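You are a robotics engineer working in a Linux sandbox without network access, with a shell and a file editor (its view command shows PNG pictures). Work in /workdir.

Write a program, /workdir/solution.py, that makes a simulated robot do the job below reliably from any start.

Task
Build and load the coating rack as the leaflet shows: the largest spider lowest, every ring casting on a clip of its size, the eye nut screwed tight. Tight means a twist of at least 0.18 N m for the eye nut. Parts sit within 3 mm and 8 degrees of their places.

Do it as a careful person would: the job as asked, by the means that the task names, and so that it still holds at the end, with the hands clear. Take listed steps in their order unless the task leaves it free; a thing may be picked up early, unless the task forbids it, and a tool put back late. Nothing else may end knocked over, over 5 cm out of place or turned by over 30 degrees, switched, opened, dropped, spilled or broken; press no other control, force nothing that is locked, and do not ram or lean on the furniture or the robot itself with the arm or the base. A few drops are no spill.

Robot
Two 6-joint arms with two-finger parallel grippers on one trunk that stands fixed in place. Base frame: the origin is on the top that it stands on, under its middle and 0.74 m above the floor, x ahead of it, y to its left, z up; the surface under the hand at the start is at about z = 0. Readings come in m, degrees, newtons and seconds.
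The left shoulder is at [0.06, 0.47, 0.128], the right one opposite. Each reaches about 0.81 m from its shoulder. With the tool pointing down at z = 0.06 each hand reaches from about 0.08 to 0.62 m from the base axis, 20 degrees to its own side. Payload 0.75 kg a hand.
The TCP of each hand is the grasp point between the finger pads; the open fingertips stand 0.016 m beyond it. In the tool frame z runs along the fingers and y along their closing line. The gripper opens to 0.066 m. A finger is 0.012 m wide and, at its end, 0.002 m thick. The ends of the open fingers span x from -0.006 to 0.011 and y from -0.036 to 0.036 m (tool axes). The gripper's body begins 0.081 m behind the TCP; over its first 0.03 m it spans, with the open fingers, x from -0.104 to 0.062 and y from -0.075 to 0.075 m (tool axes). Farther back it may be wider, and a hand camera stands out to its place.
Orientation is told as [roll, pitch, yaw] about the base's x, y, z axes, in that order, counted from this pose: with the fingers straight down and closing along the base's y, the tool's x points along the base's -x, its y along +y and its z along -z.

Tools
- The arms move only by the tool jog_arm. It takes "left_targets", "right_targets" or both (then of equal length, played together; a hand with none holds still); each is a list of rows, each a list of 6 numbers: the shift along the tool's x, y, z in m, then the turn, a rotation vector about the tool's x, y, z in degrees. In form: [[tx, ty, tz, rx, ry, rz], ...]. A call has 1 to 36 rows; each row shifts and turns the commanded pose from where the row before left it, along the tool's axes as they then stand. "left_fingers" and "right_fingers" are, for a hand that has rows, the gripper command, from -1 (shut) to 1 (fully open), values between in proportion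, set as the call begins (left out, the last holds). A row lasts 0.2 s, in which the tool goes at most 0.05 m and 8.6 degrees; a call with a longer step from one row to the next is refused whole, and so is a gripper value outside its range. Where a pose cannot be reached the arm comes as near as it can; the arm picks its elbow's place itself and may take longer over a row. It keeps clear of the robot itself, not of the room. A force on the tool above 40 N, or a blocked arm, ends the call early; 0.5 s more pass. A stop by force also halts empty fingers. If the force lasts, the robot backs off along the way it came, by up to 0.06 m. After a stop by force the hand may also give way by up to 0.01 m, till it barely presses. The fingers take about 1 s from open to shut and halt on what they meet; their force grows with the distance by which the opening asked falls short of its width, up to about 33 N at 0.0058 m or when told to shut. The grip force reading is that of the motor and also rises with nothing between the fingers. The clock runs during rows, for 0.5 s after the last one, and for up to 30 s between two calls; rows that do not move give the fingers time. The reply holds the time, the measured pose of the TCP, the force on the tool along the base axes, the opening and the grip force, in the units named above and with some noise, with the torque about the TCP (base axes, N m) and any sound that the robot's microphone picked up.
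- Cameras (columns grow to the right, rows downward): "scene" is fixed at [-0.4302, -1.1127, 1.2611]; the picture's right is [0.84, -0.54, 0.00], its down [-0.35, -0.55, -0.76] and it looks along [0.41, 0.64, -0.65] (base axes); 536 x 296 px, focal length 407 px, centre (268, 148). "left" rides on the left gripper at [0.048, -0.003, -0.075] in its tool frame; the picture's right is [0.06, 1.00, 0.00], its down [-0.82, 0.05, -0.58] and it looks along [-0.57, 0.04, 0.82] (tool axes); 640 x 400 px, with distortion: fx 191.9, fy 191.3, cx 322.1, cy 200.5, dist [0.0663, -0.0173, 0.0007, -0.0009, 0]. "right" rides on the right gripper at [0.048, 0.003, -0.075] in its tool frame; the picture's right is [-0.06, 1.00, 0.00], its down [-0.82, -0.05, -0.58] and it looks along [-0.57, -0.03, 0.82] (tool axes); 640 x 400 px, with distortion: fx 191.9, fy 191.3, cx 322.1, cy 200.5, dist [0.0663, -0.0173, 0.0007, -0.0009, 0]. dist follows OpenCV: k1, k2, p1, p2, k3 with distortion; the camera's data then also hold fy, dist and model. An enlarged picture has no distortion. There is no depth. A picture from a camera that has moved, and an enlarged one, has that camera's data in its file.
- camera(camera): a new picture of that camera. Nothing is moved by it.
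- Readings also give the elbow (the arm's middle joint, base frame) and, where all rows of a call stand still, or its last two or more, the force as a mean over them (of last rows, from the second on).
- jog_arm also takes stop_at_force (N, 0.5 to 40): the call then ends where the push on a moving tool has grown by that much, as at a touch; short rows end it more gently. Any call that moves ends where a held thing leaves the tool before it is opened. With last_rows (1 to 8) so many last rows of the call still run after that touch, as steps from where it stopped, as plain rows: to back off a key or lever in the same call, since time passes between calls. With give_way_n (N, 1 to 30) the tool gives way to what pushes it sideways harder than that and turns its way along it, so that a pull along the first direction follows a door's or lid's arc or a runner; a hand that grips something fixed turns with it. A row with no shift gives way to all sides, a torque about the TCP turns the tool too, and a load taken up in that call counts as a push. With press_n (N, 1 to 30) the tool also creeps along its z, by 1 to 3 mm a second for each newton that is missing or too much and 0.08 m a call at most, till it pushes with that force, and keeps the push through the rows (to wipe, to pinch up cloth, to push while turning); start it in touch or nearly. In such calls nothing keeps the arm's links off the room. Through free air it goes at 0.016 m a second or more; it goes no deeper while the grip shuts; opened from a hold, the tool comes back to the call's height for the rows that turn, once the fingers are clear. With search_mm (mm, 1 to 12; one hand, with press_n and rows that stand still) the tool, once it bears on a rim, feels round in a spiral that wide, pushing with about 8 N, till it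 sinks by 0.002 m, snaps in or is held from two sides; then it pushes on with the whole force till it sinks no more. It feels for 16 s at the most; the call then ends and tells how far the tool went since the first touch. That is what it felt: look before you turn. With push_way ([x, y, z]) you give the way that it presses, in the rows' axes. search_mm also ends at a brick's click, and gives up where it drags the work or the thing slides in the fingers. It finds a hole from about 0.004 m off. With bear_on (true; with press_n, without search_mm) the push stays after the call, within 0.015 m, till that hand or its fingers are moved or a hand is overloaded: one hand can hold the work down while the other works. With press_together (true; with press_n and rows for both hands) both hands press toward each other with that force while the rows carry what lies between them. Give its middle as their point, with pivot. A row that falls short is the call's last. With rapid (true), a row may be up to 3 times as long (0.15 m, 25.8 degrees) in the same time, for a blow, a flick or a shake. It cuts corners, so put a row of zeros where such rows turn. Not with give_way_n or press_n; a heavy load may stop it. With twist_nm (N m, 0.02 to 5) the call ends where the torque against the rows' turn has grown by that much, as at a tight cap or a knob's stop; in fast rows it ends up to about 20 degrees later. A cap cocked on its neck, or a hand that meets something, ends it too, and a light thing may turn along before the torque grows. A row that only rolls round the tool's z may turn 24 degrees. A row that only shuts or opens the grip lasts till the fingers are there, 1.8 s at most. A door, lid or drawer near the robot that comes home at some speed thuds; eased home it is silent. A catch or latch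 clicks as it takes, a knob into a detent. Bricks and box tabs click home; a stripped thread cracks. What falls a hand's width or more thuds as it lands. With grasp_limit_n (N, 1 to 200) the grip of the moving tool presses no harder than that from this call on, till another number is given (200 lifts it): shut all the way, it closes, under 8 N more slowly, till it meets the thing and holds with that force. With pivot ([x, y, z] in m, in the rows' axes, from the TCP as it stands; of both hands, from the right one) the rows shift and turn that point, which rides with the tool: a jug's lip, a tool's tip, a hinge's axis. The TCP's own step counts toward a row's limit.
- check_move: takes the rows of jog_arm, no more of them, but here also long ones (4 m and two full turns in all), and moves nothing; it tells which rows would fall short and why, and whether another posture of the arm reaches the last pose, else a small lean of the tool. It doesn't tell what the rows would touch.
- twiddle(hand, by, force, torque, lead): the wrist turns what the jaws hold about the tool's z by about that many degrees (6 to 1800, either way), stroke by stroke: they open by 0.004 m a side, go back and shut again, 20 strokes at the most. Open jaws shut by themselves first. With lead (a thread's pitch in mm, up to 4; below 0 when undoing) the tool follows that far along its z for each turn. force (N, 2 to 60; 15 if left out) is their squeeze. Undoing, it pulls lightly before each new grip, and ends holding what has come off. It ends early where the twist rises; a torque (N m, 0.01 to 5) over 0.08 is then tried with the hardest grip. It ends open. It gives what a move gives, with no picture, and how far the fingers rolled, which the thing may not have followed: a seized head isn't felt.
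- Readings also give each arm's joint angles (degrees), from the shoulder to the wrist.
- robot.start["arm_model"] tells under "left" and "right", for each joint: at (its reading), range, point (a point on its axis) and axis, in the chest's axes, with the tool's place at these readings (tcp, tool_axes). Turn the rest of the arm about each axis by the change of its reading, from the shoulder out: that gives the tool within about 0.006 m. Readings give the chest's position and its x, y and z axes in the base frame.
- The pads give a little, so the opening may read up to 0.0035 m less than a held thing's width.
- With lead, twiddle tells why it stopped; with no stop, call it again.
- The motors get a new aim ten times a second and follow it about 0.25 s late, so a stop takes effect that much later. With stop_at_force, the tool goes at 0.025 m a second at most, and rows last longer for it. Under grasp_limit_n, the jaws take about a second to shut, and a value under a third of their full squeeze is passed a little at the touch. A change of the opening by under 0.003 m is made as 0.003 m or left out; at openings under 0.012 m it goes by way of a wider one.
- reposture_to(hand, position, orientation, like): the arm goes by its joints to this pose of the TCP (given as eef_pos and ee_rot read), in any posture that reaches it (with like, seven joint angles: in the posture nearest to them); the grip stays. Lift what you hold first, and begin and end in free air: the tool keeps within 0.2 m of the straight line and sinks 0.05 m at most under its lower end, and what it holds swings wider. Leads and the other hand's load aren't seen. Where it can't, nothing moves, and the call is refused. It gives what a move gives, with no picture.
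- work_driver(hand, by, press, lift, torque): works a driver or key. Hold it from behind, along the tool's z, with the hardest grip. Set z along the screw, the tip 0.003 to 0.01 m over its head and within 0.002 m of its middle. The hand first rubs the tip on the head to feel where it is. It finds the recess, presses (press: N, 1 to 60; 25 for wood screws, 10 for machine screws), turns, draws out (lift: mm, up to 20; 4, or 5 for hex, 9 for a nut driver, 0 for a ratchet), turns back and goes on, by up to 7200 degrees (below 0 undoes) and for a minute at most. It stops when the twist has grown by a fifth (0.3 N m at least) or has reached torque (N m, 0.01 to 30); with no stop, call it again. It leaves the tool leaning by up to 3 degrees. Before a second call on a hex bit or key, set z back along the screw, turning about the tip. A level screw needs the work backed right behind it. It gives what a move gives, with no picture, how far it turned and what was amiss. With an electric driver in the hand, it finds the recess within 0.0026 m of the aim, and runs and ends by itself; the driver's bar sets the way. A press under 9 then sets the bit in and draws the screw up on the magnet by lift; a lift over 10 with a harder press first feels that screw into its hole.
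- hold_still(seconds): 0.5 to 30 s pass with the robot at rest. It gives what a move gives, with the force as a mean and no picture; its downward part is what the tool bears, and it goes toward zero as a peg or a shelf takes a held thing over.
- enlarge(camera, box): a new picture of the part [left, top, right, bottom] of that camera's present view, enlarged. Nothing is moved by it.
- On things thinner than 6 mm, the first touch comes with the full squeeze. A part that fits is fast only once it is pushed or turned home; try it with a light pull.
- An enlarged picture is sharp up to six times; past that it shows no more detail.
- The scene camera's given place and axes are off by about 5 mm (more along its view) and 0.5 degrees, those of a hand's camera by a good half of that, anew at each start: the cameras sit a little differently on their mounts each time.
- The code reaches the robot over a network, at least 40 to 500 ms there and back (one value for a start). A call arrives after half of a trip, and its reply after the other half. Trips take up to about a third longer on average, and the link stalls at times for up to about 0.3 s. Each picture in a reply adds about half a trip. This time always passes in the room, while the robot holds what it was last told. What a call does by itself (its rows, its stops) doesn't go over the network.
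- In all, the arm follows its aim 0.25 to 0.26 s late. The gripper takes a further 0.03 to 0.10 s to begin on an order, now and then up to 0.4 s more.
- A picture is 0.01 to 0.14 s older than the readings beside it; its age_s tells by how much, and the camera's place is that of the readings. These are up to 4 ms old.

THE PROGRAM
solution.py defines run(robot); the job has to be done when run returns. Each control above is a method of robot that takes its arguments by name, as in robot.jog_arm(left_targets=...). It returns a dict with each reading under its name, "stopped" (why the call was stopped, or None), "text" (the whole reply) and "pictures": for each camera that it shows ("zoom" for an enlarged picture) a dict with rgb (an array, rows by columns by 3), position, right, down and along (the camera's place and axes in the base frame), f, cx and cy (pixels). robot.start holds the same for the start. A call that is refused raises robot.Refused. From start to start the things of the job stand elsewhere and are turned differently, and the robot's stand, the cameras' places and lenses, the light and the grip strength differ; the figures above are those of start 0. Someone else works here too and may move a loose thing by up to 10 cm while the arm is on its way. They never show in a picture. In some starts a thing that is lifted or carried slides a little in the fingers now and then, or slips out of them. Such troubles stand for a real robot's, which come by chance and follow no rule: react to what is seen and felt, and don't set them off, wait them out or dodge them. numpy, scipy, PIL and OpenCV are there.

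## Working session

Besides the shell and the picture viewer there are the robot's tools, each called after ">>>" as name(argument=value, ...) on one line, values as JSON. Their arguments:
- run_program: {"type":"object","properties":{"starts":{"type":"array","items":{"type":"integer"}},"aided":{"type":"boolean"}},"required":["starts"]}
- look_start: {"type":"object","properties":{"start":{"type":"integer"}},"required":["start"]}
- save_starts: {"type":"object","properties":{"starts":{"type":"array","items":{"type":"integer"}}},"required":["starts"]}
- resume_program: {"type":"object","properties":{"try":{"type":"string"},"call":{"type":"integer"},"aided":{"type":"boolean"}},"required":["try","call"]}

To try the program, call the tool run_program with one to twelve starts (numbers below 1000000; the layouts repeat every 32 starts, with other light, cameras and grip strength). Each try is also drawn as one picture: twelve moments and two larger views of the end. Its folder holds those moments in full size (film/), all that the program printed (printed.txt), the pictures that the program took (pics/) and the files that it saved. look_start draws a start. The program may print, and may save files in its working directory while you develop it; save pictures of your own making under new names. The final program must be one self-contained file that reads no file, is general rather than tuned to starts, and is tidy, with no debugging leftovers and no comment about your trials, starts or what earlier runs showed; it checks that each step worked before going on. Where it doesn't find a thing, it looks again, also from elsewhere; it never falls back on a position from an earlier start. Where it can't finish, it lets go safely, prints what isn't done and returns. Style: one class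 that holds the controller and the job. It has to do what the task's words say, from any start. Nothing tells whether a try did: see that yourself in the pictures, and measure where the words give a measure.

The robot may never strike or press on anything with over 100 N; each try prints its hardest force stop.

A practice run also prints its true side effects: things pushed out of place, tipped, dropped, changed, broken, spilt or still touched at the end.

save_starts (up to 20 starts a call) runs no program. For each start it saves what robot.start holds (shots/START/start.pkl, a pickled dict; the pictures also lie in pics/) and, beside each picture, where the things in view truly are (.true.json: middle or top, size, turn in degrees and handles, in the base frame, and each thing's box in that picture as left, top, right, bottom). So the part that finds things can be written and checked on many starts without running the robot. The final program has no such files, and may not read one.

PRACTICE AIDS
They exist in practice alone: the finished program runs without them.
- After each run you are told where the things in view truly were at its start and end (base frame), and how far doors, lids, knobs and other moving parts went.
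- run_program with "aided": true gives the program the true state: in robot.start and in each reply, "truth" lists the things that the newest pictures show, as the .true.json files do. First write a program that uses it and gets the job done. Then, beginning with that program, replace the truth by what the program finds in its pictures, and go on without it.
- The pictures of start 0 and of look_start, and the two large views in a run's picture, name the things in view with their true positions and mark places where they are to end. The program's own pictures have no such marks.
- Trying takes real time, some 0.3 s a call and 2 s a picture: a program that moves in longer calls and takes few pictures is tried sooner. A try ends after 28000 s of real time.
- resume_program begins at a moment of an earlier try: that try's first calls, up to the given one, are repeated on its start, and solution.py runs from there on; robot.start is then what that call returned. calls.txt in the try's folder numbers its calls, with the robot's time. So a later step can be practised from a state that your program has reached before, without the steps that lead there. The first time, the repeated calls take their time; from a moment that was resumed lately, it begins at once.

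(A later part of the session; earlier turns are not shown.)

```bash
cd /workdir; cat src/a_geom.py src/b_shapes.py
```

```text
"""Builds and loads the coating rack with two arms and their hand cameras.

Every thing is found by fitting its known outline to edges in the pictures. The joint and
camera errors are calibrated on the stand and the tray first. Each part is then measured
before the grip, in the fingers, and again where it ends.
"""
import itertools
from types import SimpleNamespace

import cv2
import numpy as np
from numpy.linalg import inv, norm
from scipy.ndimage import gaussian_filter1d, grey_closing, maximum_filter
from scipy.spatial.distance import cdist
from scipy.spatial.transform import Rotation

MM = 1e-3
DEG = np.pi / 180
X, Y, Z = np.eye(3)


# ---------------------------------------------------------------- poses (4 x 4 matrices)

def shift(x=0.0, y=0.0, z=0.0):
    pose = np.eye(4)
    pose[:3, 3] = x, y, z
    return pose


def turn(axis, angle):
    pose = np.eye(4)
    pose[:3, :3] = cv2.Rodrigues(np.asarray(axis, float) * angle)[0]
    return pose


def from_twist(twist):
    return shift(*twist[:3]) @ turn(twist[3:], 1.0)


def to_twist(pose):
    return np.r_[pose[:3, 3], Rotation.from_matrix(pose[:3, :3]).as_rotvec()]


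def from_axes(position, axes):
    pose = shift(*position)
    pose[:3, :3] = Rotation.from_matrix(np.transpose(axes)).as_matrix()
    return pose


def flat(x, y, yaw=0.0, z=0.0):
    return shift(x, y, z) @ turn(Z, yaw)


def yaw_of(pose):
    return np.arctan2(pose[1, 0], pose[0, 0])


def carried(pose, points):
    return points @ pose[:3, :3].T + pose[:3, 3]


def unit(vectors):
    return vectors / np.maximum(norm(vectors, axis=-1, keepdims=True), 1e-12)


def apart(a, b):
    """Distance between two poses, seen from above."""
    return norm(a[:2, 3] - b[:2, 3])


# ---------------------------------------------------------------- the arms

HANDS = ('left', 'right')
OTHER = {'left': 'right', 'right': 'left'}
SENSE = {'left': -1, 'right': 1}
SHOULDER = {'left': np.array([0.06, 0.47, 0.128]), 'right': np.array([0.06, -0.47, 0.128])}
UPPER_ARM, FOREARM, HAND_LENGTH = np.array([0.0595, 0, 0.3]), 0.3, 0.1998
ELBOW_HEEL, LONGEST_REACH = np.array([-0.01, 0, 0.3]), 0.597
JOINT_LOW = np.array([-120, -95, 15, -150, 12, -168]) * DEG
JOINT_HIGH = np.array([120, 66, 168, 150, 121, 168]) * DEG
DOWN = turn(Y, np.pi)
FULL_OPENING = 0.066
FINGERTIP = 0.0165
FINGERTIP_CORNERS = np.array([(-0.0025, 0, FINGERTIP), (0.0085, 0, FINGERTIP)])
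PAD = np.array([0.003, 0, 0.0115])
MOUNT = {hand: from_axes((0.0475, 0.0028 * s, -0.0753),
                         [(-0.0597 * s, 0.9982, 0), (-0.8168, -0.0489 * s, -0.5748),
                          (-0.5738, -0.0343 * s, 0.8183)]) for hand, s in SENSE.items()}
# Boxes round the gripper in mm (x, |y|, z from and to); the first four ride on a finger.
GRIPPER_BOXES = MM * np.array([
    (-3, 9, 0, 5, 9, 16.5), (-8, 12, 0, 10, -2, 9), (-18, 20, 0, 20, -24, -2),
    (-29, 33, 0, 27, -72, -24), (-25, 25, 0, 79, -102, -70), (20, 65, 0, 11, -94, -67),
    (-120, -20, 0, 25, -140, -89), (-38, 38, 0, 38, -228, -100)])
GAP_WORTH = np.array([3, 2.5, 1.5, 1.2, 1, 1, 1, 1])


def chain(hand, q):
    """The tool's pose, and a point on each joint's axis with that axis' direction."""
    s = SENSE[hand]
    links = (SHOULDER[hand], 0 * Z, UPPER_ARM, FOREARM * Z, 0 * Z, 0 * Z)
    pose, points, axes = np.eye(4), [], []
    for link, axis, angle in zip(links, (s * Z, Y, Y, s * Z, Y, s * Z), q):
        pose = pose @ shift(*link) @ turn(axis, angle)
        points.append(pose[:3, 3])
        axes.append(pose[:3, :3] @ axis)
    return pose @ shift(z=HAND_LENGTH), np.array(points), np.array(axes)


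def jacobian(hand, q, point=None):
    pose, points, axes = chain(hand, q)
    point = pose[:3, 3] if point is None else point
    return np.hstack([np.cross(axes, point - points), axes]).T


def gravity_levers(hand, q):
    return -jacobian(hand, q, carried(chain(hand, q)[0], -0.13 * Z))[2]


def wrist_of(hand, pose):
    return pose[:3, 3] - HAND_LENGTH * pose[:3, 2] - SHOULDER[hand]


def solve_joints(hand, pose):
    """Joint angles with the elbow up; a pose beyond reach gives the stretched arm."""
    wrist, upper = wrist_of(hand, pose), norm(UPPER_ARM)
    out, length = norm(wrist[:2]), norm(wrist)
    bend = np.arccos(min(1.0, (upper ** 2 + length ** 2 - FOREARM ** 2) / (2 * upper * length)))
    first = np.arctan2(out, wrist[2]) - bend
    second = np.arctan2(out - upper * np.sin(first), wrist[2] - upper * np.cos(first))
    first -= np.arctan2(UPPER_ARM[0], UPPER_ARM[2])
    bearing = np.arctan2(wrist[1], wrist[0])
    rest = turn(Y, -second) @ turn(Z, -bearing) @ pose
    s = SENSE[hand]
    return np.array([s * bearing, first, second - first, s * np.arctan2(rest[1, 2], rest[0, 2]),
                     np.arccos(np.clip(rest[2, 2], -1, 1)), s * np.arctan2(rest[2, 1], -rest[2, 0])])


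def reach_left(hand, pose):
    """How far (m, with 1 degree as 1 mm) a pose lies within the arm's limits."""
    spare = LONGEST_REACH - norm(wrist_of(hand, pose))
    if spare < 0:
        return spare
    q = solve_joints(hand, pose)
    return min(spare, np.min(np.minimum(q - JOINT_LOW, JOINT_HIGH - q)) / DEG * MM)


def leaned(hand, pose):
    """The pose, leaning toward the shoulder just as far as the arm needs to get there."""
    across = unit(np.cross(pose[:3, 3] - SHOULDER[hand], Z))
    place = shift(*pose[:3, 3])
    for _ in range(40):
        if norm(wrist_of(hand, pose)) <= LONGEST_REACH:
            break
        pose = place @ turn(across, 2 * DEG) @ inv(place) @ pose
    return pose


def facing(eye, target, yaw):
    """The tool's pose that puts the camera at `eye` with `target` in the clear part of its view."""
    pose = turn(Z, yaw) @ DOWN
    have, want = pose[:3, :3] @ unit(np.array([-.14, 0, 1])), unit(np.subtract(target, eye))
    axis = np.cross(have, want)
    swing = turn(unit(axis), np.arctan2(norm(axis), have @ want))
    return shift(*eye) @ swing @ pose @ shift(-MOUNT['left'][0, 3], 0, -MOUNT['left'][2, 3])


def room_around(hand, pose, opening, balls):
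    """The gap between the gripper and arm and these balls, and under the gripper's body."""
    boxes = GRIPPER_BOXES.copy()
    boxes[:4, 2:4] += opening / 2
    local = carried(inv(pose), balls[:, :3])
    local[:, 1] = np.abs(local[:, 1])
    near = norm(local, axis=1) < .28 + balls[:, 3]
    outside = np.maximum(boxes[:, 0::2] - local[near, None], local[near, None] - boxes[:, 1::2])
    gaps = (norm(np.maximum(outside, 0), axis=2) - balls[near, 3:]) * GAP_WORTH
    q = solve_joints(hand, pose)
    elbow, wrist = chain(hand, q)[1][2:4]
    heel = SHOULDER[hand] + carried(turn(Z, SENSE[hand] * q[0]) @ turn(Y, q[1]), ELBOW_HEEL)
    arm = cdist(np.vstack([heel, np.linspace(elbow, wrist, 8)]), balls[:, :3]) - balls[:, 3] - .04
    body = boxes[3:].copy()
    body[:, 2] = -body[:, 3]
    floor = pose[2, 3] + np.minimum(body[:, 0::2] * pose[2, :3], body[:, 1::2] * pose[2, :3]).sum(1)
    return min(gaps.min(initial=1.0), arm.min(), floor.min())


# ---------------------------------------------------------------- shapes of the things (mm)
# An outline is a table of samples: place, direction along the edge, direction outward, the
# rounded box section there (half width, half height, radius) and the weights of red, green,
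# blue and the blue-to-red ratio under which the thing is brighter than what lies around it.

GREEN, BRASS, WHITE, BLUE = (-.7, 1, -.3, 0), (.5, .5, -1, 0), (0, 0, 1, 0), (-.8, 0, .4, 0)
DARK, LIGHT, BRIGHT_STEEL = (-.33, -.33, -.34, 0), (.33, .33, .34, 0), (-.7, 0, 1.4, 0)
MIRROR = (0, 0, 0, 1)
SHARP = (0, 0, 0)
TO_METRES = np.repeat([MM, 1, 1, MM, 1], (3, 3, 3, 3, 4))
FLANGE_TOP, POST_TOP, STUD_TOP = 0.018, 0.126, 0.148
RING_ON_TRAY, RING_ON_ARM = 0.020, 0.002
TRAY_HALF = np.array([0.112, 0.135])
# size: reach of the spider's arms, place of its clips, turn of its hole; the half length and
# half width of the ring's hole and the ring's wall
SIZES = {'large': (104.4, 75, 0, 19, 8.1, 8.1), 'medium': (87, 62, 45, 15.7, 7.1, 7),
         'small': (70, 50, 0, 12, 6.1, 5.9)}
# Half of a ring's outer edge: shares of the hole's half length and half width, plus walls.
RING_EDGE = np.array([(0, -1, 0, -.94), (1, -1, .3, -.89), (1, -1, .95, -.55), (1, -1, 1, 0),
                      (1, 1, .81, .2), (1, 1, .64, .75), (1, 1, .1, 1.2), (.55, 1, 0, 1.38),
                      (0, 1, 0, 1.43)])
NUT = SimpleNamespace(radius=11.4, barrel=14.3, eye=29.5, eye_radius=14.3, wire=3.9)


def samples(places, along, outward, section, colour):
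    parts = (places, along, outward, section, colour)
    return np.hstack([np.broadcast_to(part, (len(places), np.shape(part)[-1])) for part in parts])


def line(start, end, outward, section, colour, count):
    start, way = np.array(start, float), np.subtract(end, start)
    along = unit(way)
    outward = unit(outward - along * (along @ outward))
    places = start + np.outer((np.arange(count) + .5) / count, way)
    return samples(places, along, outward, section, colour)


def bar(start, end, across, section, colour, count):
    return np.vstack([line(start, end, side * across, section, colour, count) for side in (1, -1)])


def circle(radius, z, side, section, colour, count, first=0, last=360):
    angles = (first + (np.arange(count) + .5) / count * (last - first)) * DEG
    out = np.c_[np.cos(angles), np.sin(angles), 0 * angles]
    return samples(out * radius + z * Z, np.cross(Z, out), out * side, section, colour)


def cylinder(radius, height, colour, count, first=0, last=360):
    return circle(radius - 1, height / 2, 1, (1, height / 2, .4), colour, count, first, last)


def moved(edges, pose):
    rotation = pose[:3, :3].T
    return np.hstack([carried(pose, edges[:, :3]), edges[:, 3:6] @ rotation,
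                      edges[:, 6:9] @ rotation, edges[:, 9:]])


def around(edges, count):
    return np.vstack([moved(edges, turn(Z, 2 * np.pi * k / count)) for k in range(count)])


def beads(start, end, radius):
    """Balls (x, y, z, radius) in a row: the body of a thing, for sight lines and clearance."""
    count = 1 + int(np.ceil(norm(np.subtract(end, start)) / radius))
    return np.c_[np.linspace(start, end, count), np.full(count, radius)]


def hoop(radius, z, ball):
    out = circle(radius, z, 1, SHARP, WHITE, int(2 * np.pi * radius / ball) + 1)[:, :3]
    return np.c_[out, np.full(len(out), ball)]


def moved_balls(balls, pose):
    return np.c_[carried(pose, balls[:, :3]), balls[:, 3]]


def grasps(point, width, yaws, tilts=range(-45, 46, 9), cost=0.0, frame=np.eye(4)):
    """Poses of the tool with its pads at this point, turned and then tilted about their closing line."""
    return [SimpleNamespace(
        pose=shift(*np.multiply(point, MM)) @ frame @ turn(Z, yaw * DEG) @ turn(Y, tilt * DEG) @ DOWN @ shift(*-PAD),
        width=width * MM, cost=cost + (tilt / 40) ** 2) for yaw in yaws for tilt in tilts]


def shape(edges, balls, colour, blob, symmetry, grasps=(), height=0, step=3, rest=np.eye(4)):
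    """blob: radius and height of the patch by which the thing is first noticed; symmetry: the
    turns that leave it the same (0: any); step: the first search's grid; rest: how it lies."""
    edges = np.vstack(edges) * TO_METRES
    return SimpleNamespace(edges=edges, balls=np.vstack(balls) * MM, colour=np.array(colour),
                           blob=np.array(blob) * MM, symmetry=symmetry, grasps=grasps,
                           height=height * MM, rest=rest, step=step * MM,
                           radius=norm(edges[:, :3] - height * MM / 2 * Z, axis=1).max())


def spider_shape(tip, clip, hole_turn, half_length, half_width, _):
    section, z = (.745 * half_width, .7, .4), 1.9
    long, wide = .9 * half_length - 4.25, half_width - 3.3
    hole = line((5.3, -4, 19.7), (5.3, 4, 19.7), -X, SHARP, LIGHT, 3)
    arm = np.vstack([
        bar((16, 0, z), (clip - long - 9, 0, z), Y, section, GREEN, 7),
        bar((tip - 5, 0, z), (tip - 1, 0, z), Y, section, GREEN, 2),
        line((tip - 1, -3, z), (tip - 1, 3, z), X, (1, .7, .4), GREEN, 3),
        bar((clip - long + 1, 0, 14.9), (clip + long - 1, 0, 14.9), Y, (wide, .2, 0), WHITE, 3),
        bar((clip, -2.5, 14.9), (clip, 2.5, 14.9), X, (long, .2, 0), WHITE, 2),
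        cylinder(12.25, 20, GREEN, 4, 33, 57), moved(hole, turn(Z, hole_turn * DEG))])
    body = np.vstack([beads((16, 0, z), (tip - 4, 0, z), 4),
                      beads((clip - long, 0, 10), (clip + long, 0, 10), 4.5)])
    balls = [moved_balls(body, turn(Z, k * np.pi / 2)) for k in range(4)] + [(0, 0, 10, 12.3)]
    return shape([around(arm, 4)], balls, GREEN, (13, 12), 4,
                 grasps((0, 0, 12.5), 24, range(0, 360, 15)), 20)


def ring_shape(half_length, half_width, wall):
    """Its origin lies under the middle of the hole; the bulged side is toward +y."""
    hole = np.array([half_length, half_width])
    outer = np.c_[RING_EDGE[:, :2] * hole + RING_EDGE[:, 2:] * wall, np.full(len(RING_EDGE), 2.5)]
    inner = np.c_[np.array([(0, 1), (1, 1), (1, -1), (0, -1)]) * hole, np.full(4, 3.2)]
    edges = []
    for points, half in ((outer, 2.5), (inner, .8)):
        for start, end in zip(points, points[1:]):
            out, count = unit(np.cross(end - start, Z)), int(norm(end - start) / 3.5) + 1
            for mirror in ((1, 1, 1), (-1, 1, 1)):
                edges.append(line((start - half * out) * mirror, (end - half * out) * mirror,
                                  out * mirror, (half,) * 3, WHITE, count))
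    a, b = hole + wall / 2
    corners = [(a, -b, 2.5), (a, b + 1, 2.5), (-a, b + 1, 2.5), (-a, -b, 2.5), (a, -b, 2.5)]
    balls = [beads(p, q, wall / 2) for p, q in zip(corners, corners[1:])]
    return shape(edges, balls, WHITE, (.8 * a, 3), 1,
                 grasps((0, .245 * wall, 2.7), np.ptp(outer[:, 1]), (0, 180), range(-50, 51, 5)), 5, step=2)


def nut_shape(lying):
    """Its eye stands in the plane of x and z. Only the faces that mirror the ceiling show."""
    upright = shift(z=NUT.eye) @ turn(X, np.pi / 2)
    band, up, arc = (3.4, shift(y=.6), (20, -25, 205)) if lying else (3, shift(z=2), (12, 48, 132))
    edges = [moved(circle(NUT.eye_radius, 0, side, (band,) * 3, MIRROR, *arc), up @ upright)
             for side in (1, -1)]
    balls = [moved_balls(hoop(NUT.eye_radius, 0, NUT.wire), upright), hoop(5.5, 5.5, 6), hoop(4.5, 12, 6)]
    if not lying:
        edges.append(circle(NUT.radius - .2, NUT.barrel, 1, SHARP, MIRROR, 28))
        return shape(edges, balls, MIRROR, (13, 25), 2, grasps((0, 0, 8), 22, (0, 180)), 48, 1.5)
    base = circle(NUT.radius, .4, 1, SHARP, MIRROR, 8, 35, 145)
    base[:, 6:9] = -Z
    edges += [base, bar(1.5 * Z + Y, (NUT.barrel - 1) * Z + Y, X, (NUT.radius - 1,) * 3, MIRROR, 4)]
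    across = grasps((0, 1.2, NUT.eye), 2 * (NUT.eye_radius + NUT.wire), (0, 180), range(-44, 45, 4),
                    frame=turn(X, -102.5 * DEG) @ turn(Z, np.pi / 2))
    for roll, tilt in itertools.product(range(-30, 31, 15), range(-140, -85, 13)):
        across += grasps((0, 0, 6), 22, (0, 180), (0,), 2 + (roll / 40) ** 2 + ((tilt + 102) / 40) ** 2,
                         turn(Z, roll * DEG) @ turn(X, tilt * DEG) @ turn(Z, np.pi / 2))
    return shape(edges, balls, MIRROR, (17, 12), 1, across, 48, 1.6,
                 shift(0, 24 * MM, 13.6 * MM) @ turn(X, 102.5 * DEG))


def leaflet_shape():
    lean = np.array([148, 0, 257])
    edges = [line((0, -205, 0), (0, 205, 0), -X, SHARP, WHITE, 24)]
    edges += [line(210 * side, 210 * side + .4 * lean, side, SHARP, WHITE, 8) for side in (Y, -Y)]
    rows = [share * lean + 12 * unit(np.cross(Y, lean)) for share in np.linspace(.03, .97, 15)]
    rows += [(185 - 37 * share, 0, 257 * share) for share in np.linspace(.04, .9, 10)]
    balls = [beads(row - 200 * Y, row + 200 * Y, 14) for row in np.array(rows)]
    return shape(edges, balls, WHITE, (0, 0), 1, step=10)


def tray_shape():
    section = (1, 3, .5)
    sides = np.vstack([line((110.9, -125, 3), (110.9, 125, 3), X, section, BLUE, 16),
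                       line((-102, 133.9, 3), (102, 133.9, 3), Y, section, BLUE, 16)])
    balls = [beads((x, -124, 0), (x, 124, 0), 12) for x in np.linspace(-101, 101, 11)]
    return shape([around(sides, 2)], balls, BLUE, (120, 6), 2, step=10)


def finger_edges(opening):
    corners = np.array([(-2.5, 0, 16.5), (8.3, 0, 16.5), (7.45, 2.1, 16.1), (-17.9, 4.1, -24.8),
                        (12.63, 14.66, -11.8)]) + opening / MM / 2 * Y
    edges = []
    for side in (1, -1):
        back, front, outer, up_back, up_outer = corners * (1, side, 1)
        edges += [line(back + X, front - X, np.array([0, -side, .3]), SHARP, DARK, 6),
                  line(back - Z, up_back, np.array([-.3, -side, 0]), SHARP, DARK, 12),
                  line(outer - Z, up_outer, np.array([1, 0, .5]), SHARP, DARK, 12)]
    return np.vstack(edges) * TO_METRES


POST_BALLS = [beads((0, 0, 22), (0, 0, 122), 7), beads((0, 0, 130), (0, 0, 144), 4)]
SHAPES = {
    'stand': shape([circle(64, 5.2, 1, (2, 5.2, 1), DARK, 56), circle(13.9, 16.5, 1, SHARP, LIGHT, 16),
                    bar((0, 0, 135), (0, 0, 144), X, (3.9, 3.9, 3.9), BRIGHT_STEEL, 5)],
                   POST_BALLS + [hoop(58, 3, 8), hoop(42, 1, 9)], DARK, (66, 10), 0, step=6),
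    'post': shape([around(line((5, -4, 16.3), (5, 4, 16.3), X, SHARP, DARK, 8), 4),
                   bar((0, 0, 17), (0, 0, 26), X, (5, 5, 0), DARK, 8),
                   circle(13.9, 16, 1, SHARP, LIGHT, 24)],
                  [beads((0, 0, 22), (0, 0, 122), 5.5)], DARK, (0, 0), 4, step=.6),
    'spacer': shape([circle(11.9, 15.8, 1, SHARP, WHITE, 28), circle(7.5, 15.3, -1, SHARP, WHITE, 20)],
                    [hoop(7, 5, 5), hoop(7.5, 11.5, 4.5)], BRIGHT_STEEL, (12, 14), 0,
                    grasps((0, 0, 9.5), 23, range(0, 360, 30)), 16, step=1.5),
    'collar': shape([cylinder(13.9, 9.8, BRASS, 32), circle(6.5, 9, -1, SHARP, BRASS, 16)],
                    [hoop(9.3, 5, 4.8)], BRASS, (14, 7), 0, grasps((0, 0, 6.5), 27, range(0, 360, 30)), 10, step=2),
    'nut': nut_shape(False), 'lying nut': nut_shape(True), 'leaflet': leaflet_shape(), 'tray': tray_shape(),
    **{size + ' spider': spider_shape(*sizes) for size, sizes in SIZES.items()},
    **{size + ' ring': ring_shape(*sizes[3:]) for size, sizes in SIZES.items()}}
SPIDERS = tuple(size + ' spider' for size in SIZES)
RINGS = tuple(size + ' ring' for size in SIZES)
NUTS = ('nut', 'lying nut')
# The nut's edges are soft, and show best in pixels of this size.
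NUT_PIXEL = .6 * MM
# A nut that is let go with this much lean falls onto its base.
NEARLY_UPRIGHT = shift(z=3 * MM) @ turn(X, 15 * DEG)
# The room that the loaded rack will take.
RACK_ROOM = MM * np.vstack([hoop(SIZES[size][0] - 14, 42 + 36 * tier, 14) for tier, size in enumerate(SIZES)])
MAST = np.vstack([beads((0, 0, 0), (0, 0, .06), .055), beads((0, 0, .06), (-.02, 0, .4), .035)])
# The room's walls, just beyond the table's far and left edges, as huge balls placed from the stand.
WALLS = np.array([(100.43, 0, 0, 100), (0, 100.72, 0, 100)])
```

```bash
cd /workdir; cat src/f_plan.py
```

```text
    # ------------------------------------------------------------ planning

    @staticmethod
    def tool_on(pose, grasp):
        """The tool's pose for a grasp; on the table it is raised as far as the fingertips need."""
        tool = pose @ grasp.pose
        if pose[2, 3] > RING_ON_TRAY / 2:
            return tool
        return shift(z=max(0, pose[2, 3] + .7 * MM - carried(tool, FINGERTIP_CORNERS)[:, 2].min())) @ tool

    def strain(self, hand, pose, height, opening, balls):
        """How awkward it is to come down on this pose from a height above it; inf if it can't be done.
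        A tilt that brings the camera low counts too, for it spoils the view."""
        poses = (pose, shift(z=height) @ pose)
        reach = min(reach_left(hand, pose) for pose in poses)
        if reach < 4 * MM:
            return np.inf
        room = min(room_around(hand, pose, opening, balls) for pose in poses)
        if room < 3 * MM:
            return np.inf
        camera_low = max(0, -np.arcsin(pose[2, 0]) - 5 * DEG)
        return 2 * np.exp(-reach / .025) + 6 * np.exp(-room / .007) + (camera_low / (19 * DEG)) ** 2

    def ways_to(self, thing, goals, grasps, balls):
        """The ways in which a hand can have the thing at one of the goals, the easiest first.
        grasps: {(hand, index): cost so far}."""
        ways = []
        for (hand, index), cost in grasps.items():
            grasp = thing.shape.grasps[index]
            for goal in goals:
                pose = self.tool_on(goal.pose, grasp)
                strain = self.strain(hand, pose, goal.height, grasp.width + SPARE_OPENING, balls)
                if strain < np.inf:
                    ways.append(SimpleNamespace(cost=cost + goal.cost + strain, thing=thing, hand=hand,
                                                index=index, grasp=grasp, goal=goal))
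        return sorted(ways, key=lambda way: way.cost)

    @staticmethod
    def goal(pose, height=HOVER, cost=0.0, seat=None):
        """Where a thing is let go, from how high it comes down, and its seat in the rack, if any."""
        return SimpleNamespace(pose=pose, height=height, cost=cost, seat=seat)

    def all_grasps(self, thing):
        """Each hand's grasps with their costs; one is dearer if a grasp like it has just failed."""
        def dislike(hand, grasp):
            return sum(1.5 * np.exp(-norm(way.grasp.pose - grasp.pose) ** 2 / .3) for way in self.failed_ways
                       if way.hand == hand and way.thing.kind == thing.kind)

        return {(hand, k): grasp.cost + dislike(hand, grasp)
                for hand in HANDS for k, grasp in enumerate(thing.shape.grasps)}

    @staticmethod
    def cheapest(ways, number):
        grasps = {}
        for way in ways:
            if sum(hand == way.hand for hand, _ in grasps) < number:
                grasps.setdefault((way.hand, way.index), way.cost)
        return grasps

    def free_spots(self, shape, balls, number):
        """Random places on the bare table, away from the rack, where such a thing could be set down."""
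        spots = []
        for _ in range(30 * number):
            pose = flat(*self.random.uniform((.16, -.5, -np.pi), (.41, .5, np.pi))) @ shape.rest
            load = moved_balls(shape.balls, pose)
            if (apart(pose, self.stand.pose) > .14 + shape.radius / 2
                    and all(apart(pose, shift(*base)) > .12 + shape.radius for base in SHOULDER.values())
                    and np.min(cdist(load[:, :3], balls[:, :3]) - balls[:, 3] - load[:, 3:]) > .025):
                spots.append(self.goal(pose))
            if len(spots) == number:
                break
        return spots

    def on_the_way(self, thing, seats, balls, number):
        """Free spots as goals, each with the cost of going on from there to one of the seats."""
        puts = self.cheapest(self.ways_to(thing, seats, self.all_grasps(thing), balls), 10)
        spots = self.free_spots(thing.shape, balls, number)
        for spot in spots:
            onward = self.ways_to(thing, [spot], puts, balls)
            spot.cost = RELAY_COST + (onward[0].cost if onward else 30 + 10 * abs(spot.pose[1, 3]))
        return spots

    def plan(self, things, seats):
        """The easiest move of one of these things to a seat, or else to a spot on the way there."""
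        if things[0].kind == 'lying nut':
            balls = self.obstacles(things[0])
            seats = [self.goal(spot.pose @ NEARLY_UPRIGHT, cost=spot.cost)
                     for spot in self.on_the_way(self.new_thing('nut', None), seats, balls, 150)]
        direct, picks = [], []
        for thing in things:
            balls = self.obstacles(thing)
            picks += self.ways_to(thing, [self.goal(thing.pose)], self.all_grasps(thing), balls)
            own = [way for way in picks if way.thing is thing]
            direct += self.ways_to(thing, seats, self.cheapest(own, 100), balls)
        if not picks:
            raise RuntimeError(f'no hand can get at the {things[0].kind}')
        best = min(direct, key=lambda way: way.cost, default=None)
        if best is None or best.cost > RELAY_COST + min(seat.cost for seat in seats) + 1:
            thing = min(picks, key=lambda way: way.cost).thing
            balls, own = self.obstacles(thing), [way for way in picks if way.thing is thing]
            spots = self.on_the_way(thing, seats, balls, 150)
            best = min(direct + self.ways_to(thing, spots, self.cheapest(own, 10), balls),
                       key=lambda way: way.cost, default=None)
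        if best is None:
            raise RuntimeError(f'no way to bring the {things[0].kind} to its place')
        return best

    def plan_aside(self, kinds):
        """A move that takes away a part which is needed later, if the growing rack would hem it in."""
        for thing in self.loose(SPIDERS + NUTS + ('spacer', 'collar')):
            if thing.kind in kinds or apart(thing.pose, self.stand.pose) > .22:
                continue
            here, grasps, now = [self.goal(thing.pose)], self.all_grasps(thing), self.obstacles(thing)
            later = np.vstack([now, moved_balls(RACK_ROOM, self.stand.pose)])
            if not self.ways_to(thing, here, grasps, later):
                spots = self.on_the_way(thing, self.post_seats(thing.kind, POST_TOP), later, 150)
                ways = self.ways_to(thing, spots, self.cheapest(self.ways_to(thing, here, grasps, now), 10), later)
                if ways:
                    return ways[0]
        return None

    def post_seats(self, kind, height):
        """Where a part may be let go on the post: at its seat, or a short slide above it."""
        turns = np.arange(12) * 30 * DEG
        if kind in SPIDERS:
            turns = (np.arange(4) * 90 + SIZES[kind.split()[0]][2]) * DEG
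        slides = [slide for slide in (.001, .012, .025, .04) if height + slide < POST_TOP - .005] or [.001]
        seats = [self.stand.pose @ flat(0, 0, yaw, height) for yaw in turns]
        return [self.goal(shift(z=slide) @ seat, ENTRY - height - slide, 20 * slide, seat)
                for seat in seats for slide in slides]

    @staticmethod
    def clip_seat(spider, arm, pose=None):
        """The place of the ring on this arm, with the spider at its own or at the given pose."""
        reach = SIZES[spider.kind.split()[0]][1] * MM
        return (spider.pose if pose is None else pose) @ turn(Z, arm * np.pi / 2) @ shift(reach, 0, RING_ON_ARM)
```

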